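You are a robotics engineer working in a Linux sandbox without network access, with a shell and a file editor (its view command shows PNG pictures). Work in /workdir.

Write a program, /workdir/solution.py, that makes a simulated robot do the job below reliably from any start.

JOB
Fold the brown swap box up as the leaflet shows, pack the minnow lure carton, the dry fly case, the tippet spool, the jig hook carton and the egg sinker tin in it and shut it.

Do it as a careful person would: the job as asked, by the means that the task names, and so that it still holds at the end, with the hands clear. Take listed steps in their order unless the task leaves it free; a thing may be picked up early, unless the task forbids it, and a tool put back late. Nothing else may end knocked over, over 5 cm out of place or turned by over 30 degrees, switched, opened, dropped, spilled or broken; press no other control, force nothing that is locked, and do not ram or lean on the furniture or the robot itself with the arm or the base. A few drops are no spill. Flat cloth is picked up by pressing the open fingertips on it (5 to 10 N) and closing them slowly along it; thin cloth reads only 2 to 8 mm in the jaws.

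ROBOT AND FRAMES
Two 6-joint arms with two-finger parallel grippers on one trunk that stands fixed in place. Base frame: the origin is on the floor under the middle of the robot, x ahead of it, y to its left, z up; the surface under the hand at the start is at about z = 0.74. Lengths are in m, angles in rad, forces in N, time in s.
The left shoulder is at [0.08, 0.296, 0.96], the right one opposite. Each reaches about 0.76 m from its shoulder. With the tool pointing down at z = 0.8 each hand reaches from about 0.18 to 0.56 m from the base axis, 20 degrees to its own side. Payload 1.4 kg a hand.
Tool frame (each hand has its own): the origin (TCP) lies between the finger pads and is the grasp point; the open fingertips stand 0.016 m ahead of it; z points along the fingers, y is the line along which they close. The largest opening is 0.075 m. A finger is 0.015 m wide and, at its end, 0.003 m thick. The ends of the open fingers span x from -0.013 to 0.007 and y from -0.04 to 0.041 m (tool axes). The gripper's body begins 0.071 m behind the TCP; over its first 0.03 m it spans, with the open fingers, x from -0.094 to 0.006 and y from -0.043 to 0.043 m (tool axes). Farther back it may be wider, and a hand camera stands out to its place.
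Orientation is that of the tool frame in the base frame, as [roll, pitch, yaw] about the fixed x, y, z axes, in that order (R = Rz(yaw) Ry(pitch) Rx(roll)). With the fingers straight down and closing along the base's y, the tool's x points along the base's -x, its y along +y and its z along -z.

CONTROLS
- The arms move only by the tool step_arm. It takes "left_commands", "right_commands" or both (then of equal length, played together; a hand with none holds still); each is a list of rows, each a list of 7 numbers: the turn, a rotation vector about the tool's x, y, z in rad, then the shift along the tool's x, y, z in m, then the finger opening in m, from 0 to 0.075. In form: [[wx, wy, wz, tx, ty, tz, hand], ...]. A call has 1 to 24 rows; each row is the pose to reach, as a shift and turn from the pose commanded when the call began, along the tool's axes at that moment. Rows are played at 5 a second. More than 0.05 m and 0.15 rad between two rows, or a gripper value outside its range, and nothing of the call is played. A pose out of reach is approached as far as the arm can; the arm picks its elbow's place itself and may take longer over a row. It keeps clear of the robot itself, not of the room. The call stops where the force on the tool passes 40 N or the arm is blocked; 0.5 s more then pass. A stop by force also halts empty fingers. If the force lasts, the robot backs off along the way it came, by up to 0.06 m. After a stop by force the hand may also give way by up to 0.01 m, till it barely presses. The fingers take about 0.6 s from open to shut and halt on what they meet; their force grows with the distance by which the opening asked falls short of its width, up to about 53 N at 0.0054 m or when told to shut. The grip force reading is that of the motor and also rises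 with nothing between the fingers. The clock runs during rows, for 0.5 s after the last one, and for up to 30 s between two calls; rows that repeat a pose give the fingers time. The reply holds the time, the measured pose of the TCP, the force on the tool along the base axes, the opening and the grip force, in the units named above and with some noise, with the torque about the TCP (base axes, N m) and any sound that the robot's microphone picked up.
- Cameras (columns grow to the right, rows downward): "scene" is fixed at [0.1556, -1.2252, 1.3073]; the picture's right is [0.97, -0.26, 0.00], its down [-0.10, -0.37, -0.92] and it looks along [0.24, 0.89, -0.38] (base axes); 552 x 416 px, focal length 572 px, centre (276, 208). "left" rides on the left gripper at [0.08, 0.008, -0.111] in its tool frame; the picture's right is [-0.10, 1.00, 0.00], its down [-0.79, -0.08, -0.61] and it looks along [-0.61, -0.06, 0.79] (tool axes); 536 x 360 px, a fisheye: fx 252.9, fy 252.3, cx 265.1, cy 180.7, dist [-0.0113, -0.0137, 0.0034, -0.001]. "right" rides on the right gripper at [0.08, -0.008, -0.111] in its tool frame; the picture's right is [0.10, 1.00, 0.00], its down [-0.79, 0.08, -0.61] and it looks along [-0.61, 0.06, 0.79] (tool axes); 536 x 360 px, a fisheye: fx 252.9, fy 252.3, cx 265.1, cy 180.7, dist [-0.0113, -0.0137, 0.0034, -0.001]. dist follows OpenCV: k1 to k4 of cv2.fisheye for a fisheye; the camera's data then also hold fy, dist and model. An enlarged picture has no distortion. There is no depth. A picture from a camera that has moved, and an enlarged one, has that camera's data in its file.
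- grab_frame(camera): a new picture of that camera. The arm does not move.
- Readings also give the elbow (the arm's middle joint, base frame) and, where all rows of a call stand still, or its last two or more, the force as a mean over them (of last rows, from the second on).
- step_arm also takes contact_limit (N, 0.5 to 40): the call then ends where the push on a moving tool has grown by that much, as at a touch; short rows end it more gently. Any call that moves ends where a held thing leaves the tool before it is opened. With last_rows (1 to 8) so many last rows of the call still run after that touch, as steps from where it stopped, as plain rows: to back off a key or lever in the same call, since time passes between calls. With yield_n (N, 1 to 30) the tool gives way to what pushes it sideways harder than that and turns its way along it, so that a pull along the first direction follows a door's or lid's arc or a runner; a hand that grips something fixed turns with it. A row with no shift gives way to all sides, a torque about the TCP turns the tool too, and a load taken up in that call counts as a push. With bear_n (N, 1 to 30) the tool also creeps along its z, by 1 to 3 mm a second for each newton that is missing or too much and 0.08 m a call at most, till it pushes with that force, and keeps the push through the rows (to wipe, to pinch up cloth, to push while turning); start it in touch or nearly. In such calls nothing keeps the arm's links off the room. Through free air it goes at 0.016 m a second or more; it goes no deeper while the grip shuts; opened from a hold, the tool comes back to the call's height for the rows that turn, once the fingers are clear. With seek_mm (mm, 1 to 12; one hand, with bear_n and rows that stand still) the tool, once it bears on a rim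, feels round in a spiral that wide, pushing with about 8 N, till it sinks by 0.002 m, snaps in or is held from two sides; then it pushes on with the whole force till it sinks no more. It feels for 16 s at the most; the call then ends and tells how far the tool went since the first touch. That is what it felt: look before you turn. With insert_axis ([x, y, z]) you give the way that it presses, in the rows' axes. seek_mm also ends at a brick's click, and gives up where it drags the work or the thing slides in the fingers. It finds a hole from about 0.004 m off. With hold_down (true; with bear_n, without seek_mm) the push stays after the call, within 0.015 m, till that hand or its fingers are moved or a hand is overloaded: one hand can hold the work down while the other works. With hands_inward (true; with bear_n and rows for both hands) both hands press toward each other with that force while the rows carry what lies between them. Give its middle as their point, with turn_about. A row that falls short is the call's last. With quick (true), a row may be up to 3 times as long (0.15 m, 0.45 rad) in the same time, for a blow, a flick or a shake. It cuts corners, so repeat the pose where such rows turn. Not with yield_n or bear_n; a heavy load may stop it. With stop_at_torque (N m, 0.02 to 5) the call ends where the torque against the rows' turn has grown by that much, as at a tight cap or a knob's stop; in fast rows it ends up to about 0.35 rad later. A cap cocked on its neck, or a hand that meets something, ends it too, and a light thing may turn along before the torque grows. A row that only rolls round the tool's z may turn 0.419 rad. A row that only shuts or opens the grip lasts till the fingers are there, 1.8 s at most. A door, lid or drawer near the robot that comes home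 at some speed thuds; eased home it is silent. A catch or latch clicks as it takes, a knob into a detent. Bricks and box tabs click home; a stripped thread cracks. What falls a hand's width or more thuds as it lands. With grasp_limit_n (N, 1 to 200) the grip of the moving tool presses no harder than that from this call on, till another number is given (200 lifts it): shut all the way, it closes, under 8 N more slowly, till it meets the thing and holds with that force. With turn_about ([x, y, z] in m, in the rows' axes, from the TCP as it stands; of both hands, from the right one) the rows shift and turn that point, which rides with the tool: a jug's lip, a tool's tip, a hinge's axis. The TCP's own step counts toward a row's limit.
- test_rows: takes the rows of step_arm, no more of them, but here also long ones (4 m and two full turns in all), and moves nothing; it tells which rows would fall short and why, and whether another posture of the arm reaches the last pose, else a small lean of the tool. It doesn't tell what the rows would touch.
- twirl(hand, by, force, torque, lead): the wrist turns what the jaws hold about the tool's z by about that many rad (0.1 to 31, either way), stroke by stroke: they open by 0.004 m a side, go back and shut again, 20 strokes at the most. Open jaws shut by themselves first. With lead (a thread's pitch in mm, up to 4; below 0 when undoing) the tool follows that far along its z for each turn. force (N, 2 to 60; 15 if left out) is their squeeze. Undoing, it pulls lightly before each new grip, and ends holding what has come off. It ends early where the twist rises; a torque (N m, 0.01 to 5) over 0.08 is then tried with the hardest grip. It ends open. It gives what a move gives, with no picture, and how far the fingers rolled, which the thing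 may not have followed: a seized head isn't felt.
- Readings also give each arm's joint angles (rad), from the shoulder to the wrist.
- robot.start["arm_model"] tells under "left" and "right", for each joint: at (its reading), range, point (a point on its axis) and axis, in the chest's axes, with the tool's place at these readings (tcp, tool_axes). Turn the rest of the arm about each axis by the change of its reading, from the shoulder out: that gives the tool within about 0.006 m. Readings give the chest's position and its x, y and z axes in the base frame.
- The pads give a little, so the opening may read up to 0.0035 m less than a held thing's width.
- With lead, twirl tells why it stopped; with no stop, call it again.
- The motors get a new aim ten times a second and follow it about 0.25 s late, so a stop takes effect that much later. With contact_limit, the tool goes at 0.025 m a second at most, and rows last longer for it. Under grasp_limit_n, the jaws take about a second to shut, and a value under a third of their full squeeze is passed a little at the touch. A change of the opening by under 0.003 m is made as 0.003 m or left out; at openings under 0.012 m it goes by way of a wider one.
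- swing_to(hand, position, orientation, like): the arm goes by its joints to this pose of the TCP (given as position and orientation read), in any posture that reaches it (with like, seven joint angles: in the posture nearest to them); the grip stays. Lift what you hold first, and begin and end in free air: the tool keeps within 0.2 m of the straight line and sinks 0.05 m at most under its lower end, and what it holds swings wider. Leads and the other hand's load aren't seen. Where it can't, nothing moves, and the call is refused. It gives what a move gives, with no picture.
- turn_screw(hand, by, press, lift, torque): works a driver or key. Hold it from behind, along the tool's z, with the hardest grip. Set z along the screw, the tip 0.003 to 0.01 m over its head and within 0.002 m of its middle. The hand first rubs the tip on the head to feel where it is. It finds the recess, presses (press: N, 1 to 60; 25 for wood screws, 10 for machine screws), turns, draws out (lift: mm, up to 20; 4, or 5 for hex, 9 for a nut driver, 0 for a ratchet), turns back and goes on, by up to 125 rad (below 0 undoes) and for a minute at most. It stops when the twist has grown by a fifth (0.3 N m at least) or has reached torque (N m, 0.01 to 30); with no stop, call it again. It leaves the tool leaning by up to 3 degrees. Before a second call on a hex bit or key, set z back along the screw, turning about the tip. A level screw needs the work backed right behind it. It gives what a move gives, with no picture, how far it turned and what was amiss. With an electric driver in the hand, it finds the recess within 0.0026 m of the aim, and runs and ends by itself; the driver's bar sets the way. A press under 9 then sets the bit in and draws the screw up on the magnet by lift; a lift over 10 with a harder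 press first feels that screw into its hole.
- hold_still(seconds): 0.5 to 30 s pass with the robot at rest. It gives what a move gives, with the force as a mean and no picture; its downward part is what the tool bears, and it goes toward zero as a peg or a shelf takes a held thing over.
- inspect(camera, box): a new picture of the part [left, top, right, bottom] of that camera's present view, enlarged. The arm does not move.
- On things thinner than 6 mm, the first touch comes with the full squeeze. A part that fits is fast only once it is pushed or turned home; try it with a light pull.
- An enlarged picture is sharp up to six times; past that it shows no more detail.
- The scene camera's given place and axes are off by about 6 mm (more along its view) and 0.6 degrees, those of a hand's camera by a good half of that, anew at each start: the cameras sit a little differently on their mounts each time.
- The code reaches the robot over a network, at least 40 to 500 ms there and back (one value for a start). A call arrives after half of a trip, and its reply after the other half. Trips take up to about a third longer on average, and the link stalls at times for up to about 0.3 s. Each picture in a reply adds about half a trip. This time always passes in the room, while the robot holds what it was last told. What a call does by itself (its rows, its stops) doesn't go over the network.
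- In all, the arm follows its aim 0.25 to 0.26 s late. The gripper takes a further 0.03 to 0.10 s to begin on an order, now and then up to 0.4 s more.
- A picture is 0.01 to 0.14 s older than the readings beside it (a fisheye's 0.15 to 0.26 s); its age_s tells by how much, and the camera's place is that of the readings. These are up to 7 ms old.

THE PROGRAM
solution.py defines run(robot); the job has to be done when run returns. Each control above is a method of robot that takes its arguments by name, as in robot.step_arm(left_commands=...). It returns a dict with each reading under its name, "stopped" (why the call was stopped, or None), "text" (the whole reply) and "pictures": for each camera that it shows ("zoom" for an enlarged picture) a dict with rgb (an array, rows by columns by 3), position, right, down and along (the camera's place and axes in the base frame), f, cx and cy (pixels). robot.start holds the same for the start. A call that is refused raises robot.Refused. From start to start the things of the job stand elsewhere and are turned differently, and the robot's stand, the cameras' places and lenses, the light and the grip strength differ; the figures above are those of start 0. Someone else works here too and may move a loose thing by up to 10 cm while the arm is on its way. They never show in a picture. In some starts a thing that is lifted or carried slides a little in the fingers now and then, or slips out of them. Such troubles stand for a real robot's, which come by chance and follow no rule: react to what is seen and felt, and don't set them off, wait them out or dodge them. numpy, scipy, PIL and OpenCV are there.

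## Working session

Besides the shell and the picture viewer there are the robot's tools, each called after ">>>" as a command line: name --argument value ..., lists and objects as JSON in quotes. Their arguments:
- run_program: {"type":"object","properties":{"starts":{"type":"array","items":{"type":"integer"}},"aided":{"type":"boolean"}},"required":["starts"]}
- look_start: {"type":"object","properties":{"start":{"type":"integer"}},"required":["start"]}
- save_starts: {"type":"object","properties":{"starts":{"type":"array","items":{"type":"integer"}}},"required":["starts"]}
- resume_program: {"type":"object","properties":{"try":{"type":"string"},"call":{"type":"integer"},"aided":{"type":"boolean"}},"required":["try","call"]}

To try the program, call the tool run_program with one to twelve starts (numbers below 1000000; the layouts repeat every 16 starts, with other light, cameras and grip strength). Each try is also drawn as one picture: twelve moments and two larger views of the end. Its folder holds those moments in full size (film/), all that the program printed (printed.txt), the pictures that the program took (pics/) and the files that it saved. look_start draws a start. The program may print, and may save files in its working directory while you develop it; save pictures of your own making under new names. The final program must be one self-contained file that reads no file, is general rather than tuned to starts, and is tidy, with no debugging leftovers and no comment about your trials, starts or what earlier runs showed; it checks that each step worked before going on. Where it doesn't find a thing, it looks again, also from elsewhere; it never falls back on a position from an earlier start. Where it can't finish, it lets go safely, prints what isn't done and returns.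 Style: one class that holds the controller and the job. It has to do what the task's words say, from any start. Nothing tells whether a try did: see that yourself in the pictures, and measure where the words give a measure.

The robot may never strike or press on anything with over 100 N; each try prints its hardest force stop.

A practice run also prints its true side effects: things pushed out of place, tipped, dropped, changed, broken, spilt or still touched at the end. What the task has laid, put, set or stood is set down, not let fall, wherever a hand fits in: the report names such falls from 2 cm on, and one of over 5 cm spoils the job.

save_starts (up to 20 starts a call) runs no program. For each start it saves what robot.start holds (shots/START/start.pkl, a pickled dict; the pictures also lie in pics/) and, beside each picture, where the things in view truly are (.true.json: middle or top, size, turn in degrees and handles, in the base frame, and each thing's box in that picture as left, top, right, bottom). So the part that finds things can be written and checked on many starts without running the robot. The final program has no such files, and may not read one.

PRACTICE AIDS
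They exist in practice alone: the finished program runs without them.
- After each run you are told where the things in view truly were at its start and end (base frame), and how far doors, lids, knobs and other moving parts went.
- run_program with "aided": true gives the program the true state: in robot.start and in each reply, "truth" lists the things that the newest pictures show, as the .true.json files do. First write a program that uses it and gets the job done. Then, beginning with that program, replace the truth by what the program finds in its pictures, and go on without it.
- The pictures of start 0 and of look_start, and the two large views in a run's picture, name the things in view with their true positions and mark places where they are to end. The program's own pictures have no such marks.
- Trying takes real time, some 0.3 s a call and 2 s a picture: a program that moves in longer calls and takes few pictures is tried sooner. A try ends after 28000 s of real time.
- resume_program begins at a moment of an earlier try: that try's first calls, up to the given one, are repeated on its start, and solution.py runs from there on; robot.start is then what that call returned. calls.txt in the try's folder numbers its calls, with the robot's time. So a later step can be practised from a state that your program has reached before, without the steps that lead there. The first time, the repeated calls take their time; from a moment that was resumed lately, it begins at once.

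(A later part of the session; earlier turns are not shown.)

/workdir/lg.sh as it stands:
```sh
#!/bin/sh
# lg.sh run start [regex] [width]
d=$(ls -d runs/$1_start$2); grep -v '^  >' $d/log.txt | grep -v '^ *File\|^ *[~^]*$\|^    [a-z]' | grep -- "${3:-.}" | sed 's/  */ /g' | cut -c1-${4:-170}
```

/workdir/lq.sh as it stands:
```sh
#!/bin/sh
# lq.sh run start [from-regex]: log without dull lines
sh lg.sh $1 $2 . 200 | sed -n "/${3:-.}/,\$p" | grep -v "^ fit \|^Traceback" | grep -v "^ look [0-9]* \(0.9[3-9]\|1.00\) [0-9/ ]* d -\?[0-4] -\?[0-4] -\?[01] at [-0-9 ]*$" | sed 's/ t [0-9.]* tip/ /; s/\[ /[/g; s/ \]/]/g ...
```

```bash
cd /workdir && sed -n 1,420p src/b_core.py
```

```text
class Failed(Exception):
    """A step of the job could not be done."""


class BoxPacker:
    """Estimates the arms' errors and the state of the box from pictures, and does the job."""

    def __init__(self, robot):
        self.robot = robot
        self.arms = {}
        chest = vec(*robot.start["chest position"])
        for hand in HANDS:
            model = robot.start["arm_model"][hand]
            limits = np.array(model["range"])[JOINTS]
            self.arms[hand] = SimpleNamespace(
                at=np.array(model["at"])[JOINTS], low=limits[:, 0] + 0.04, high=limits[:, 1] - 0.04,
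                points=np.array(model["point"])[JOINTS] + chest, axes=unit(np.array(model["axis"])[JOINTS]),
                tcp=np.array(model["tcp"]) + chest, tool=squared(np.array(model["tool_axes"]).T),
                drag=vec(0.004, 0.013, 0.009, 0.009, 0.010, 0.007), way=np.zeros(6), grip=OPEN, wrench=np.zeros(6), in_step=True)
        for arm in self.arms.values():
            arm.low[2] = ELBOW
            rest_pose(arm)
        self.take_readings(robot.start)
        for hand, arm in self.arms.items():
            arm.sent = arm.read
            arm.q_sent = arm.q.copy()
            arm.q_aim = arm.q.copy()
        self.x = np.zeros(STATES)
        spread = np.zeros(STATES)
        spread[BOX] = 0.02, 0.02, 0.002, 1e-4, 1e-4, 0.05
        spread[FOLDS] = 1e-4
        spread[SCENE] = 0.012, 0.012, 0.012, 0.008, 0.008, 0.008
        for part in ARM.values():
            spread[part.joints] = np.radians([1, 1.8, 1.8, 1.8, 1.5, 1.5, .15, .2, .4, .4, .3, .3, .2, .1, .1, .1, .1, .1])
            spread[part.foot] = 0.002
            spread[part.mount] = 0.005, 0.005, 0.005, 0.0035, 0.0035, 0.0035
        self.P = np.diag(spread ** 2)
        self.x[2] = TABLE
        self.home = None
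        self.scene = robot.start["pictures"]["scene"]
        self.clicked = False
        self.last_ranges = {}
        self.goods = {}
        self.shapes = dict(GOODS)
        self.laid = {}
        self.calibrated = set()

    # ------------------------------------------------------------------ readings and frames

    def take_readings(self, reply):
        for hand, arm in self.arms.items():
            arm.read = (vec(*reply[hand + "_position"]), Rotation.from_euler("xyz", reply[hand + "_orientation"]).as_matrix())
            arm.q = np.array(reply[hand + "_joint angles"])[JOINTS]
            arm.gap = reply[hand + "_finger_gap"]
            arm.force = vec(*reply[hand + "_ft_force"])

    def true_joints(self, hand, q, slack):
        return q + error_terms(self.arms[hand], q, slack) @ self.x[ARM[hand].joints]

    def slack(self, hand):
        arm = self.arms[hand]
        return np.tanh((arm.q_sent - arm.q) / 0.003)

    def tool(self, hand, q=None):
        """Where the middle between the fingertips truly is, and the tool's axes."""
        arm = self.arms[hand]
        p, R, _, _ = forward(arm, self.true_joints(hand, arm.q if q is None else q, self.slack(hand)))
        return p + self.x[ARM[hand].foot] + TIP * R[:, 2], R

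    def finger(self, hand, finger):
        """Where the inner edge of one fingertip truly is."""
        p, R = self.tool(hand)
        return p + finger * self.arms[hand].gap / 2 * R[:, 1]

    def balls(self, hand):
        arm = self.arms[hand]
        return arm_balls(arm, self.true_joints(hand, arm.q, np.zeros(6)), arm.gap)

    def box_frame(self):
        return self.x[0:3].copy(), rot(self.x[3:6])

    def world(self, point, R=None):
        """A point, or a pose, of the box frame in the base frame."""
        origin, turn = self.box_frame()
        p = origin + np.asarray(point, float) @ turn.T
        return p if R is None else (p, turn @ R)

    def local(self, point):
        origin, turn = self.box_frame()
        return (np.asarray(point, float) - origin) @ turn

    def angle(self, name):
        return math.degrees(self.x[FOLDS][NAMES.index(name)])

    def expect(self, name, degrees, spread):
        """Replace what is known about a crease."""
        i = FOLDS.start + NAMES.index(name)
        self.x[i] = math.radians(degrees)
        self.P[i, :] = self.P[:, i] = 0
        self.P[i, i] = math.radians(spread) ** 2

    def relax(self, degrees, *names):
        """Allow for creases having given."""
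        k = [FOLDS.start + NAMES.index(name) for name in names]
        self.P[k, k] += math.radians(degrees) ** 2

    def loosen(self, shift, degrees):
        """Allow for the box having slid."""
        self.P[[0, 1, 5], [0, 1, 5]] += vec(shift, shift, math.radians(degrees)) ** 2

    # ------------------------------------------------------------------ motion

    def solve(self, hand, tip, R):
        """The joint readings at which the fingertips truly are at a pose, and the room left to their limits."""
        arm = self.arms[hand]
        q, room = inverse(arm, tip - TIP * R[:, 2] - self.x[ARM[hand].foot], R)
        q = 2 * q - self.true_joints(hand, q, np.zeros(6))
        return np.clip(q, arm.low, arm.high), min(room + 0.04, (q - arm.low).min(), (arm.high - q).min())

    def aimed(self, hand):
        """Where the middle between the fingertips was last sent, and the tool's axes."""
        arm = self.arms[hand]
        p, R, _, _ = forward(arm, self.true_joints(hand, arm.q_aim, np.zeros(6)))
        return p + self.x[ARM[hand].foot] + TIP * R[:, 2], R

    def line(self, hand, poses, step=None):
        """Rows (joint angles, opening, wrench and its joint torques) along straight lines through poses, or one for each."""
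        arm = self.arms[hand]
        grip, wrench = arm.grip, arm.wrench
        p0, R0 = self.aimed(hand)
        rows = []
        for target in poses:
            R, gap = R0 if target.R is None else target.R, grip if target.gap is None else target.gap
            lever = R @ (target.at + vec(0, target.finger * gap / 2, 0))
            p = p0 if target.p is None else target.p - lever
            push = np.r_[target.force, np.cross(lever, target.force)]
            turn = unrot(R0.T @ R)
            n = 1 if step is None else max(1, math.ceil(max(
                np.linalg.norm(p - p0) / step, np.linalg.norm(turn) / min(0.09, 12 * step),
                np.linalg.norm((push - wrench)[:3]) / 4) - 0.01))
            for t in np.arange(1, n + 1) / n:
                tip, load = p0 + (p - p0) * t, wrench + (push - wrench) * t
                q, reach = self.solve(hand, tip, R0 @ rot(turn * t))
                if reach < (-0.02 if step is None else -0.3):
                    raise Failed("the %s hand does not reach %s" % (hand, np.round(p, 3)))
                tcp, _, points, joints = forward(arm, q)
                give = np.c_[np.cross(joints, tip - points), joints] @ load / STIFFNESS
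                give *= LEAD / max(LEAD, np.linalg.norm(forward(arm, q + give)[0] - tcp))
                rows.append(SimpleNamespace(q=q, grip=grip + (gap - grip) * t, wrench=load, give=give,
                                            reach=min(reach, (q + give - arm.low).min(), (arm.high - q - give).min())))
            p0, R0, grip, wrench = p, R, gap, push
        return rows

    def play(self, plans, **options):
        """Run rows, leading each joint by its friction and by the torque asked of it. Tells whether they all ran."""
        leads = {}
        for hand, rows in plans.items():
            arm, leads[hand] = self.arms[hand], []
            last = arm.q_aim if arm.wrench.any() else arm.q
            for row in rows:
                moving = np.abs(row.q - last) > 0.0015
                arm.way = np.where(moving, np.sign(row.q - last), arm.way)
                last = np.where(moving, row.q, last)
                lead = row.q + arm.way * (arm.drag - self.x[ARM[hand].joints][12:]) + row.give
                leads[hand].append((np.clip(lead, arm.low - 0.015, arm.high + 0.015), row.grip))
            arm.q_aim, arm.wrench = rows[-1].q, rows[-1].wrench
        return self.send(leads, **options)

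    def send(self, plans, **options):
        """Send rows of commanded joint angles as they are."""
        poses = {hand: [(*self.arms[hand].sent, self.arms[hand].q_sent, self.arms[hand].grip)] for hand in plans}
        for i in range(max(map(len, plans.values()))):
            steps, parts = {}, 1
            for hand, rows in plans.items():
                (p0, R0, q0, _), (q, grip) = poses[hand][-1], rows[min(i, len(rows) - 1)]
                p, R = forward(self.arms[hand], q)[:2]
                parts = max(parts, math.ceil(max(np.linalg.norm(p - p0) / 0.045, np.linalg.norm(unrot(R0.T @ R)) / 0.13)))
                steps[hand] = q0, q, grip
            for hand, (q0, q1, grip) in steps.items():
                poses[hand] += [(*forward(self.arms[hand], q)[:2], q, grip) for q in np.linspace(q0, q1, parts + 1)[1:]]
        poses = {hand: rows[1:] for hand, rows in poses.items()}
        count = max(map(len, poses.values()))
        for first in range(0, count, 24):
            commands = {}
            for hand, rows in poses.items():
                p0, R0 = self.arms[hand].sent
                commands[hand + "_commands"] = [
                    [*map(float, unrot(R0.T @ R)), *map(float, (p - p0) @ R0), float(np.clip(grip, 0, OPEN))]
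                    for p, R, _, grip in rows[first:first + 24]]
            reply = self.robot.step_arm(**commands, **options)
            for hand, rows in poses.items():
                arm = self.arms[hand]
                p, R, arm.q_sent, arm.grip = rows[first:first + 24][-1]
                arm.sent = (p, R)
            if not self.heed(reply) or "out of reach" in reply["text"]:
                self.recover(plans, HANDS if reply["stopped"] else plans)
                return False
        return True

    def heed(self, reply):
        """Take in a reply. Tells whether its call ran without a stop."""
        self.take_readings(reply)
        self.clicked |= "heard: click" in reply["text"]
        self.note(reply)
        return not reply["stopped"]

    def dwell(self, seconds):
        if not self.heed(self.robot.hold_still(seconds=seconds)):
            self.recover((), HANDS)

    def recover(self, moving, halted):
        """Go on from where halted arms stand; one that was only holding takes up its load again."""
        loads = {hand: self.arms[hand].wrench[:3] for hand in halted if hand not in moving and self.arms[hand].wrench.any()}
        for hand in halted:
            self.synchronise(hand)
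        for hand, force in loads.items():
            self.move(hand, pose(force=0.93 * force))

    def synchronise(self, hand):
        """Make the robot's command known again by sending a hand to where it is, if the robot allows it there."""
        arm = self.arms[hand]
        p, R = arm.read
        try:
            arm.in_step = self.heed(self.robot.swing_to(
                hand=hand, position=p.tolist(), orientation=Rotation.from_matrix(R).as_euler("xyz").tolist(), like=np.insert(arm.q, 2, 0).tolist()))
        except self.robot.Refused:
            arm.in_step = False
        self.remark("sync", hand, arm.in_step)
        arm.sent, arm.q_sent, arm.q_aim, arm.wrench = arm.read, arm.q.copy(), arm.q.copy(), np.zeros(6)

    def note(self, reply):
        pass

    def move(self, hand, *poses, step=0.025, **options):
        return self.play({hand: self.line(hand, poses, step)}, **options)

    def together(self, paths, **options):
        """Take both hands through poses in step, a row for each."""
        return self.play({hand: self.line(hand, poses) for hand, poses in paths.items()}, **options)

    def miss(self, hand):
        """How far the fingertips are from where they were sent."""
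        return self.tool(hand)[0] - self.aimed(hand)[0]

    def settle(self, hand, within=0.001):
        """In free air, trim the command joint by joint till the hand is where it was sent."""
        arm = self.arms[hand]
        for attempt in range(5):
            lead = arm.q_sent - arm.q
            if attempt == 0:
                trailing = lead * arm.way > 0.3 * arm.drag
                arm.drag = np.where(trailing, 0.8 * arm.drag + 0.2 * np.minimum(np.abs(lead), 2 * arm.drag), arm.drag)
            if np.linalg.norm(self.miss(hand)) < within:
                break
            short = arm.q_aim - self.x[ARM[hand].joints][12:] * self.slack(hand) - arm.q
            onward = short * lead > 0
            trim = np.where(onward, arm.q_sent + short, arm.q + short + np.sign(short) * 0.85 * arm.drag)
            off = np.abs(short) > 0.0012
            arm.way = np.where(off, np.sign(short), arm.way)
            trim = np.clip(trim, arm.q - 0.01 - 2 * arm.drag, arm.q + 0.01 + 2 * arm.drag)
            self.send({hand: [(np.where(off, trim, arm.q_sent), arm.grip)]})

    def reach(self, hand, *poses, step=0.025, within=0.001):
        ran = self.move(hand, *poses, step=step)
        self.settle(hand, within)
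        return ran

    def follow(self, hand, poses, limit=18, guided=np.zeros(3), lost=np.inf):
        """Push through poses one by one, adding the force that the fingertips' lag shows to be missing,
        except in a direction in which the work guides them. Tells whether they kept within a distance."""
        arm, extra = self.arms[hand], np.zeros(3)
        for target in poses:
            force = target.force + extra
            force *= min(1, limit / (np.linalg.norm(force) + 1e-9))
            self.move(hand, pose(target.p, target.R, target.gap, force, target.finger, target.at), step=0.005)
            _, _, points, joints = forward(arm, arm.q)
            J = np.cross(joints, self.tool(hand)[0] - points).T
            free = np.eye(3) - np.outer(guided, guided)
            give = free @ (J / STIFFNESS) @ J.T @ free + 5e-4 * np.eye(3)
            extra = free @ (force - target.force) - 0.7 * np.linalg.solve(give, free @ self.miss(hand))
            self.trace(hand, force)
            if np.linalg.norm(self.miss(hand)) > lost:
                return False
        return True

    def trace(self, hand, force):
        pass

    def spotted(self, *what):
        pass

    def probe(self, hand, tag):
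        pass

    def remark(self, *words):
        pass

    def surroundings(self, hand, working=False):
        """A function that tells the room between an arm at some joint angles and all that it may not touch;
        at work, it may touch the box, and the table with its fingers."""
        arm, (others, sizes) = self.arms[hand], map(np.concatenate, zip(self.balls(OTHER[hand]), shoulder_balls(self.arms[OTHER[hand]])))
        card = None if working else cKDTree(self.card_points())
        error = self.true_joints(hand, arm.q, np.zeros(6)) - arm.q

        def room(q, gap, give=0):
            balls, radii = arm_balls(arm, q + error, gap)
            asked = arm_balls(arm, q + give, gap)[0] if np.any(give) else balls
            height = balls[:, 2] - np.interp(balls[:, 1] - self.home[1], (0.18, 0.22), (TABLE, TABLE + 0.03))
            distances = [np.linalg.norm(b - np.clip(b, *PLATFORM), axis=1) for b in (balls, asked)]
            distances += [(self.home + (0.197, 0, 0) - balls) @ EASEL, (np.linalg.norm(balls[:, None] - others, axis=2) - sizes).min(1)]
            distances.append(np.linalg.norm(balls - np.minimum(balls, 0.97) * UP - arm.points[0] * (1, 1, 0), axis=1) - 0.04)
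            distances.append(np.linalg.norm(balls[:, :2], axis=1) - 0.03)
            if working:
                height[:FINGER_BALLS] = np.inf
            else:
                distances.append(card.query(balls)[0] - CARD)
            return (np.min(distances + [height], 0) - radii).min()

        return room

    def best_fit(self, hand, paths, enough=0.0):
        """The reach and room that the first list of poses with enough of them has to spare, or the best; and that list."""
        room, best = self.surroundings(hand, working=True), (-np.inf, None)
        for poses in paths:
            try:
                rows = self.line(hand, poses)
            except Failed:
                continue
            spare = min(min(row.reach / 4 - 0.012, room(row.q, row.grip, row.give) - 0.009) for row in rows)
            if spare > best[0]:
                best = spare, poses
            if spare > enough:
                break
        return best

    def first_fit(self, hand, paths, enough=0.0):
        spare, poses = self.best_fit(hand, paths, enough)
        if spare < -0.014:
            raise Failed("the %s hand has no room to work" % hand)
        self.remark("fit", hand, round(spare, 3))
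        return poses

    def route(self, nodes, room, margin):
        """The shortest free way from the first to the second of some joint angles, by way of the others."""
        needs = [min(margin, room(q) - 0.003) for q in nodes]
        cost, checked = np.linalg.norm((np.array(nodes)[:, None] - nodes) * (1, 1, 1, 0.5, 0.5, 0.3), axis=2) + 0.05, set()

        def free(i, j):
            span = np.abs(nodes[i] - nodes[j]).max()
            return all(room(nodes[i] + (nodes[j] - nodes[i]) * t) >
                       min(margin, needs[i] + 0.04 * t * span, needs[j] + 0.04 * (1 - t) * span)
                       for t in np.linspace(0, 1, 3 + int(span / 0.04))[1:-1])

        while True:
            lengths, onward = dijkstra(cost, indices=1, return_predecessors=True)
            if np.isinf(lengths[0]):
                return None
            legs = [(0, onward[0])]
            while legs[-1][1] != 1:
                legs.append((legs[-1][1], onward[legs[-1][1]]))
            blocked = [leg for leg in legs if leg not in checked and not free(*leg)]
            if not blocked:
                return [q for i, j in legs for q in [*np.linspace(nodes[i], nodes[j], 2 + int(np.abs(nodes[i] - nodes[j]).max() / 0.1))[1:], nodes[j]]]
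            checked.update(legs)
            for i, j in blocked:
                cost[i, j] = cost[j, i] = np.inf

    def swing(self, hand, target, margin=0.02):
        """Go to a pose through free air, joint by joint, by way of other poses where something is in the way."""
        arm, room, goal = self.arms[hand], self.surroundings(hand), self.line(hand, [target])[0]
        ends, gap, random = [arm.q_aim, goal.q], max(goal.grip, arm.grip), np.random.default_rng(0)
        vias = [inverse(arm, p - back * R[:, 2] + rise * UP, R)[0] for p, R in (forward(arm, q)[:2] for q in ends)
                for back, rise in ((0.05, 0), (0.12, 0), (0.2, 0), (0, 0.06), (0, 0.15), (0.1, 0.1), (0.12, 0.2), (0.2, 0.12))]
        vias.append(self.solve(hand, PARK[hand], DOWN)[0])
        for _ in range(4):
            vias = [q for q in np.clip(vias, arm.low, arm.high) if room(q, gap) > margin]
            way = self.route([arm.q_aim, goal.q] + vias, lambda q: room(q, gap), margin)
            if way and self.play({hand: [SimpleNamespace(q=q, grip=goal.grip if 2 * i >= len(way) else gap, wrench=np.zeros(6), give=0)
                                         for i, q in enumerate(way)]}):
                if arm.in_step and np.abs(arm.q_sent - arm.q)[[0, 4, 5]].max() < 0.03:
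                    return
                self.synchronise(hand)
                self.move(hand, target)
                return
            if not arm.in_step:
                self.move(hand, pose(self.tool(hand)[0] + (0.02, 0, 0.02)))
            vias += [q + random.normal(0, spread, 6) for q in ends for spread in np.linspace(0.05, 0.35, 30)]
        raise Failed("the %s hand finds no free way to %s" % (hand, np.round(target.p, 3)))

    def approach(self, hand, paths, look=None):
        """Go to the start of the first fitting path and look from there, till things are where they were thought to be.
        Gives the path as it is then."""
        def begins_here(path):
            return max(np.linalg.norm(path[0].p - start.p) / 0.12, np.linalg.norm(unrot(path[0].R.T @ start.R))) < 0.1 + 0.05 * attempt

        poses = self.first_fit(hand, paths())
        for attempt in range(5):
            start = poses[0]
            self.swing(hand, start)
            (look or self.look)(hand)
            options = list(paths())
            poses, (spare, close) = self.first_fit(hand, options), self.best_fit(hand, filter(begins_here, options))
            if spare > min(0, self.best_fit(hand, [poses])[0]) - 0.005:
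                return close
        raise Failed("things do not keep still")

    # ------------------------------------------------------------------ pictures

    def shoot(self, hand):
        arm = self.arms[hand]
        self.send({hand: [(arm.q_sent, arm.grip)]})
        return self.view(hand, self.robot.grab_frame(camera=hand)["pictures"][hand])

    def zoom(self, point, half):
        """An enlarged scene picture of the room around a point."""
        pic = self.scene
        Q = (point - pic["position"]) @ np.c_[pic["right"], pic["down"], pic["along"]]
        middle, size = project(pic, Q), vec(1, 0.75) * half * pic["f"] / Q[2]
```

```bash
cd /workdir && sed -n 1,130p src/a_geo.py; cat src/f_job.py
```

```text
"""Fold a flat mailer blank into a box, pack five goods into it and shut it."""
import itertools
import math
from types import SimpleNamespace

import cv2
import numpy as np
from scipy import ndimage
from scipy.sparse.csgraph import dijkstra
from scipy.spatial import cKDTree
from scipy.spatial.transform import Rotation

HANDS = ("left", "right")
OTHER = {"left": "right", "right": "left"}
JOINTS = [0, 1, 3, 4, 5, 6]
TABLE = 0.74
CARD = 0.003
BOARD = 0.008
HEADROOM = 0.04
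TIP = 0.016
OPEN = 0.075
ELBOW = 0.46
LEAD = 0.245
CARRY = 0.068
YAWS = (0, -10, 10, -20, 20, -30, 30)
GENTLE = 8
AJAR = 68
DOWN = np.diag([-1.0, 1.0, -1.0])
UP = np.array([0.0, 0.0, 1.0])
STIFFNESS = np.array([80.0, 80.0, 80.0, 10.0, 10.0, 10.0])


def vec(*v):
    return np.array(v, float)


PARK = {"left": vec(0.3, 0.4, 0.98), "right": vec(0.3, -0.45, 0.98)}
PLATFORM = np.array([[-0.3, -0.425, 0.79], [0.165, 0.425, 0.862]])
EASEL = vec(0.84, 0, -0.54)
FINGER_BALLS = 14
AGREEING = 0.58


def unit(v):
    return v / (np.linalg.norm(v, axis=-1, keepdims=True) + 1e-12)


def rot(v):
    return cv2.Rodrigues(np.asarray(v, float))[0]


def unrot(R):
    return Rotation.from_matrix(R).as_rotvec()


def rx(deg):
    return rot((math.radians(deg), 0, 0))


def ry(deg):
    return rot((0, math.radians(deg), 0))


def rz(deg):
    return rot((0, 0, math.radians(deg)))


def sin(deg):
    return math.sin(math.radians(deg))


def cos(deg):
    return math.cos(math.radians(deg))


def pose(p=None, R=None, gap=None, force=(0, 0, 0), finger=0, at=(0, 0, 0)):
    """A place for the middle between the fingertips, or for one of them, and the force to push with there."""
    return SimpleNamespace(p=p, R=R, gap=gap, force=np.asarray(force, float), finger=finger, at=np.asarray(at, float))


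def axes(z, y):
    """Tool axes with the fingers along z, closing as nearly along y as they can."""
    z = unit(np.asarray(z, float))
    y = unit(y - z * (z @ y))
    return np.c_[np.cross(y, z), y, z]


def lean(heading, tilt, roll=0):
    """Tool axes: fingers down, rolled about the vertical, then tipped so that they point toward a heading."""
    return rz(heading) @ ry(-tilt) @ rz(roll - heading) @ DOWN


def squared(M):
    """The rotation nearest to a matrix of rounded axes."""
    u, _, vt = np.linalg.svd(np.asarray(M, float))
    return u @ vt


def project(pic, Q):
    """Pixels of points that are given in the camera's own axes."""
    f, fy = pic["f"], pic.get("fy", pic["f"])
    if pic.get("model") == "fisheye":
        r = np.hypot(Q[..., 0], Q[..., 1]) + 1e-12
        th = np.arctan2(r, Q[..., 2])
        k, t2 = pic["dist"], np.minimum(th, 1.5) ** 2
        s = th * (1 + t2 * (k[0] + t2 * (k[1] + t2 * (k[2] + t2 * k[3])))) / r
    else:
        s = 1 / np.maximum(Q[..., 2], 1e-4)
    return np.stack([pic["cx"] + f * Q[..., 0] * s, pic["cy"] + fy * Q[..., 1] * s], -1)


def sample(image, uv):
    """Bilinear values of a float image at an n x m x 2 array of pixels."""
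    uv = uv.astype(np.float32)
    return cv2.remap(image, uv[..., 0], uv[..., 1], cv2.INTER_LINEAR, borderMode=cv2.BORDER_REPLICATE)


def blank_panels():
    """The blank lying flat, in the box frame: +y is the front wall, -y the lid, N and F the near and far side."""
    panels = {}

    def add(name, parent, pivot, axis, outline):
        panels[name] = SimpleNamespace(parent=parent, pivot=vec(*pivot, 1.5) / 1000, axis=vec(*axis),
                                       outline=np.array(outline, float) / 1000)

    def both(*half):
        return list(half) + [(-x, y) for x, y in half[::-1]]

    add("base", None, (0, 0), (1, 0, 0), both((101.5, -81.5), (101.5, -79), (101.5, 78), (101.5, 81.5)))
    add("front", "base", (0, 81.5), (1, 0, 0), both((101.5, 81.5), (102.5, 88), (102.5, 124.3), (98.7, 124.3)))

    # ------------------------------------------------------------------ the job

    def let_go(self):
        """Take both hands off the work and out of the way, as far as that can be done."""
        for action in (self.set_down if self.arms["left"].grip == 0 and self.arms["left"].gap > 0.02 else tuple,
                       lambda: self.withdraw(*HANDS), lambda: self.withdraw("right"), lambda: self.withdraw("left")):
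            try:
                action()
            except (Failed, self.robot.Refused):
                continue

    def persist(self, step):
        """Do a step; after a failure, let go, look at the box and go on with what is left of it. Gives the last trouble."""
        for attempt in range(3):
            try:
                if attempt and self.calibrated:
                    self.survey("right")
                    self.withdraw("right")
                return step()
            except (Failed, self.robot.Refused) as error:
                trouble = error
                self.remark("TROUBLE", error)
                self.let_go()
        return trouble

    def work(self):
        steps = [(self.find, "find the blank"), (self.fold_sides, "fold up the sides"), (self.fold_ears, "fold in the ears"),
                 (self.fold_front, "fold and lock the front wall"), (self.fold_back, "raise the back wall and the lid"),
                 (self.fold_wings, "fold the lid's wings and flap"), (self.pack, "pack the goods"), (self.shut, "shut the box")]
        for i, (step, _) in enumerate(steps):
            trouble = self.persist(step)
            if trouble:
                print("Stopped because %s. Not done: %s." % (trouble, "; ".join(words for _, words in steps[i:])))
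                return
        self.let_go()
        print("The box is folded, packed and shut.")


def run(robot):
    BoxPacker(robot).work()
```

```bash
cd /workdir && sh lq.sh 063 78 '== fold_ears' | cut -c1-190 | head -130
```

```text
===== fold_ears
 look 0257 0.81 145/166 224/289 d -0 -0 0 at 401 -304 1 
# 261 ear right  [-80.6 -50.2 22.1] miss [-2.9 -1.9 -0.2] [-0.4 0.5 0.1] F [2.2 -3.3 -1.4] gap 0.0 grip 42.8
 look 0265 0.89 lead 6 d 1 1 -0 at 402 -303 0 bearN -3/86
 look 0269 0.81 141/162 218/283 d 0 -1 0 at 402 -303 1 bearN -3/86
# 273 ear right  [-87.9 -50.8 23.3] miss [-3.4 -3. -1.1] [-0.5 0.7 -0.] F [2.2 -3.5 -0.2] gap 0.0 grip 42.2
 look 0277 0.92 lead 13 d -0 0 -0 at 402 -303 0 bearN -1/92
 look 0281 0.87 139/159 242/278 d 0 -0 0 at 402 -303 0 bearN -1/92
# 285 ear right  [-91.9 -50.4 23.8] miss [-4. -2.7 -1.1] [-0.7 0.7 0.1] F [3. -3.2 -0.1] gap 0.0 grip 42.6
 look 0289 0.92 lead 11 d -0 0 -0 at 402 -303 0 bearN -1/95
 look 0293 0.87 140/159 245/283 d 0 0 0 at 402 -303 0 bearN -1/95
# 297 ear right  [-93.2 -49.2 24.1] miss [-3.6 -2. -0.9] [-0.3 0.3 -0.] F [2.7 -2.3 -1.5] gap 0.0 grip 42.5
 look 0301 0.91 lead 13 d -1 0 -0 at 401 -302 0 bearN 0/97
 look 0305 0.87 140/159 239/278 d 0 -0 0 at 402 -303 0 bearN 0/97
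# 309 ear right  [-95. -45.5 24.5] miss [-4.1 1.1 -0.3] [-0.1 0.6 0.3] F [1.2 -2.7 -1.7] gap 0.0 grip 42.5
 look 0313 0.90 lead 6 d -0 1 0 at 401 -301 0 bearN 0/101
 remark TROUBLE an ear does not stay in
 look 0322 0.95 lead 5 d -0 -1 -0 at 401 -302 0 bearN 100/101
 look 0326 0.90 lead 8 d -1 -1 0 at 401 -303 0 bearN -3/101
 look 0332 0.96 307/319 240/252 d -2 0 -0 at 399 -303 0 bearN -3/101
 look 0339 0.91 174/176 229/269 d 2 -1 0 at 401 -303 0 bearN -3/101
# 343 ear right  [-94.6 -48.9 24.9] miss [-5.9 1.9 -1.3] [0.1 1. -0.1] F [1.8 -2.7 -1.2] gap 0.0 grip 38.8
 look 0347 0.92 lead 15 d 1 1 0 at 402 -302 0 bearN 0/101
 look 0351 0.88 148/167 236/267 d -0 0 0 at 402 -302 0 bearN 0/101
# 355 ear right  [-94.4 -48.9 24.8] miss [-5.5 0.7 -1.] [-0.1 0.6 0.2] F [1.1 -1.5 -0.6] gap 0.0 grip 39.0
 look 0359 0.93 lead 12 d -0 -1 -0 at 401 -304 0 bearN -1/101
 look 0363 0.88 141/158 238/275 d 1 1 0 at 402 -303 0 bearN -1/101
# 367 ear right  [-94. -49.6 25.4] miss [-4.5 -1. -0.1] [-0.2 0.4 0.1] F [2.3 -2.2 -1.5] gap 0.0 grip 38.9
 look 0371 0.94 lead 15 d -0 0 -0 at 402 -303 0 bearN -1/101
 look 0375 0.89 143/160 239/271 d -1 0 -0 at 401 -303 0 bearN -1/101
# 379 ear right  [-94.7 -48. 24.3] miss [-4.6 -0.5 -0.8] [-0.5 0.8 -0.1] F [1.2 -2.2 -1.] gap 0.0 grip 39.0
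 look 0383 0.93 lead 14 d 1 0 0 at 402 -302 0 bearN 0/101
 look 0387 0.87 151/170 229/266 d -0 -0 -0 at 402 -302 0 bearN 0/101
# 391 ear right  [-96.1 -47. 23.2] miss [-4.8 -0.2 -1.7] [-0.1 0.8 -0.1] F [2.3 -3.2 -0.7] gap 0.0 grip 38.3
 look 0395 0.92 lead 6 d 0 0 0 at 402 -302 0 bearN 100/101
 remark TROUBLE an ear does not stay in
 look 0404 0.95 lead 20 d 1 0 0 at 403 -302 0 bearN 101/101
 look 0421 0.93 246/269 224/235 d 5 -2 0 at 373 -301 0 
 look 0427 0.90 318/340 294/337 d 3 1 0 at 376 -300 1 
 look 0434 0.92 299/316 178/203 d -1 -2 -0 at 376 -302 0 
# 438 ear right  [85.9 -56.1 21.7] miss [3.5 1.1 0.7] [0.2 -1.1 0.6] F [-4.2 -0.4 1.9] gap 0.0 grip 42.0
 look 0442 0.91 lead 34 d 0 0 -0 at 376 -302 0 bearF 90/89
 look 0451 0.90 172/195 286/315 d -2 -1 -0 at 374 -303 0 
 look 0459 0.90 193/218 159/171 d -1 -2 0 at 373 -304 0 
# 463 ear left  [87.8 46.3 30.8] miss [0.7 -4.5 7.] [-1. -1.1 0.1] F [-4.9 5.5 1.7] gap 0.0 grip 42.6
 look 0467 0.92 lead 22 d 1 2 0 at 375 -303 1 fearF 90/92
 look 0471 0.89 193/217 155/176 d 1 1 0 at 375 -301 1 
 look 0476 0.92 195/215 167/177 d 1 -0 0 at 376 -302 1 
 look 0484 0.91 245/279 225/235 d -2 -1 -0 at 374 -302 1 
 look 0501 0.92 178/189 285/316 d -0 1 -0 at 398 -298 0 
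 look 0509 0.91 200/212 212/243 d -1 -3 -0 at 397 -301 0 
# 513 ear left  [-94.4 52.1 26.4] miss [-2.6 -1.1 1.6] [-0.4 0.1 -0.3] F [-3. 8.1 0.5] gap 0.0 grip 42.5
 look 0517 0.82 lead 18 d 1 2 0 at 398 -298 0 fearN 98/98
MARK fold_ears 518 1173.5 real 2205 cpu 31
===== fold_front
 look 0526 0.87 274/301 250/298 d 4 3 0 at 403 -295 0 
 look 0536 0.89 200/212 262/305 d -2 -1 -0 at 401 -296 0 
# 539 under left  [1.2 152.4 21.2] miss [1.2 3.6 0.] [0.3 -0.1 0.5] F [-5.9 7.9 1.4] gap 0.0 grip 42.4
# 541 upright left  [3. 80.6 55.4] miss [3. 1.4 3.9] [-0.6 -0.9 0.2] F [-9.9 14.2 1.6] gap 0.0 grip 42.3
 look 0545 0.90 lead inf d 4 2 -1 at 405 -295 -0 front 45/44
 remark arrange -0.007 [0.372 -0.212 -10.]
 remark fit left -0.002
 look 0553 0.91 246/255 216/253 d 0 -4 0 at 372 -216 -10 
 remark TROUBLE the left hand has no room to work
 look 0562 0.90 lead 75 d -1 1 0 at 371 -215 -10 front 45/?
 look 0570 0.87 285/316 285/339 d 0 1 0 at 371 -214 -9 
 look 0579 0.89 233/249 206/242 d 2 -1 -1 at 373 -215 -10 
 look 0583 0.85 230/249 174/225 d 2 -1 0 at 375 -216 -10 
# 600 STOP stopped in row 2 (left hand): the held thing left the tool; the commanded pose is now the 
 remark sync left True
 remark sync right True
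# 604 down left  [-2. 68.5 2.4] miss [-2. 0.3 -1.6] [-0.3 1.1 0.1] F [-1.5 5.2 14.9] gap 0.0274 grip 2.5
# 605 squeeze left  [-0. 76.7 4.5] miss [-0.3 -1.3 0.5] [-1. 1. -0.1] F [0.5 2.8 7.5] gap 0.0086 grip 54.2
# 606 down left  [-3. 78.3 3.8] miss [-2.3 4.7 -0.2] [1.2 0.8 0.] F [3.3 -4.7 13.2] gap 0.0184 grip 0.0
# 607 TEXT ['heard: click, click']
# 607 squeeze left  [-1.5 76.3 4.] miss [-1.8 -1.5 0.] [-1.4 1.8 0.5] F [-3.9 12.4 9.5] gap 0.0094 grip 54.8
 look 0619 0.79 289/413 376/435 d 1 -2 -1 at 376 -218 -11 
MARK fold_front 625 1365.7 real 2627 cpu 42
===== fold_back
 remark fit left -0.003
 look 0629 0.77 297/415 283/338 d 0 -1 -0 at 376 -219 -11 
 remark fit left -0.002
 remark arrange 0.004 [0.376 -0.219 -11.211]
 look 0637 0.91 81/93 111/117 d -0 -3 0 at 376 -223 -11 
# 640 arc right  [3.7 -270. 85.9] miss [2.5 -6.2 3.6] [-0.4 -1.3 -0.5] F [-0.2 -4.2 -3.4] gap 0.0 grip 41.9
# 644 up right  [-1.5 -46.7 190.4] miss [-1.1 2.7 1.7] [0.4 -0.2 0.6] F [2.5 -3.8 -0.6] gap 0.0 grip 41.0
 look 0648 0.81 lead 25 d -1 11 -1 at 376 -212 -12 back 42/? lid 5/3
 remark arrange 0.004 [0.41 -0.219 -20.]
 look 0656 0.81 lead 17 d -2 -7 0 at 408 -226 -20 back 42/? lid 5/?
 look 0661 0.83 118/182 336/365 d -1 1 0 at 407 -225 -20 
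# 668 backed left  [-3.4 74.2 35.7] miss [-5.9 -3.7 -5.1] [1.4 0.3 -0.2] F [-3.9 3.5 14.6] gap 0.0124 grip 4.3
# 670 raised right  [0.8 -70.3 49.8] miss [-3.3 -11.1 -4.7] [-2.4 1. -0.6] F [-2.6 -10.6 5.4] gap 0.0707 grip 2.6
# 671 stood right  [0.8 -70.3 49.7] miss [-3.3 -11.2 -4.8] [-2.4 0.9 -0.5] F [-3. -7.8 5.5] gap 0.0707 grip 2.7
 look 0681 0.85 lead 13 d -3 -11 1 at 404 -236 -19 back 48/47 lid 26/26
MARK fold_back 682 1503.2 real 2901 cpu 50
===== fold_wings
 look 0687 0.83 128/181 351/396 d 1 3 -1 at 405 -233 -20 
 remark arrange 0.013 [0.385 -0.237 -60.]
 look 0701 0.87 lead 21 d 2 1 -0 at 387 -236 -60 back 46/? lid 26/?
# 703 gripped right  [116.1 -148.6 143.] miss [-0.9 2.3 -1.7] [0.4 -0. 0.] F [3.6 -2.1 0.3] gap 0.0022 grip 55.2
# 706 twisted right  [78.6 -140.2 147.2] miss [-1.3 -0.2 -0.8] [0.8 -0.1 -2.2] F [3.5 -0.7 -0.4] gap 0.0022 grip 54.8
 look 0710 0.83 lead 276 d -2 2 0 at 385 -234 -60 back 47/? lid 25/?
 look 0713 0.83 lead 47 d -0 -0 0 at 385 -234 -60 wingF 88/88
 remark arrange 0.015 [0.41 -0.238 -50.]
 look 0719 0.86 lead 22 d -6 3 -0 at 404 -235 -50 back 47/? lid 25/?
# 721 gripped right  [-118.1 -148.6 145.3] miss [0.2 -0.3 -0.] [0.3 -0. -0.2] F [-0.1 2.7 0.8] gap 0.0022 grip 54.8
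# 724 twisted right  [-79.4 -138.8 147.6] miss [-0.5 0.1 -0.9] [0.3 -0. 1.3] F [1.2 0.5 2.1] gap 0.0022 grip 55.3
 look 0728 0.86 lead 21 d -1 -1 -1 at 402 -236 -51 back 46/? lid 25/?
 look 0731 0.86 lead 24 d 0 -0 0 at 402 -236 -51 wingN 87/88
 remark arrange 0.015 [0.41 -0.239 0.]
 look 0737 0.85 lead 371 d 2 1 0 at 412 -237 0 back 46/? lid 25/?
# 739 gripped right  [-21.1 -163. 188.6] miss [-1.1 1.5 -2.1] [0.4 0.3 0.1] F [4.3 0. 0.] gap 0.002 grip 55.0
# 742 twisted right  [-22.5 -209.4 138.4] miss [-2.5 0.5 -5.6] [1.1 0.4 -0.4] F [1. 0.9 1.6] gap 0.002 grip 54.7
 look 0746 0.82 lead 268 d 1 2 -0 at 414 -236 -0 back 36/? lid 24/22
 look 0749 0.83 lead 40 d -0 0 0 at 413 -236 -0 flap 66/65
MARK fold_wings 750 1681.6 real 3301 cpu 63
===== pack
 remark arrange -0.013 [0.36 -0.219 -20.]
 remark arrange -0.008 [0.36 -0.219 -20.]
 look 0760 0.80 lead 7 d 3 -3 0 at 363 -222 -20 back 36/? lid 24/22
 spot 762 l minnow 0.78 [10. -1.] 1 [124. 288.]
 spot 762 l dry fl 0.93 [13. 1.] -0 [35. 314.]
 spot 762 l tippet 1.04 [9. -1.] 0 [-22. 203.]
 spot 762 l jig ho 0.86 [8. 1.] -2 [46. 221.]
 spot 762 l egg si 0.27 [13. 1.] 0 [-127. 247.]
 spot 765 l minnow 0.88 [6. 5.] 0 [120. 288.]
 spot 765 l dry fl 0.86 [7. 3.] -1 [31. 312.]
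 spot 765 l egg si 0.36 [11. 4.] 0 [-128. 247.]
 spot 768 l egg si 0.90 [6. 5.] 0 [-131. 245.]
 remark fit left -0.0
```

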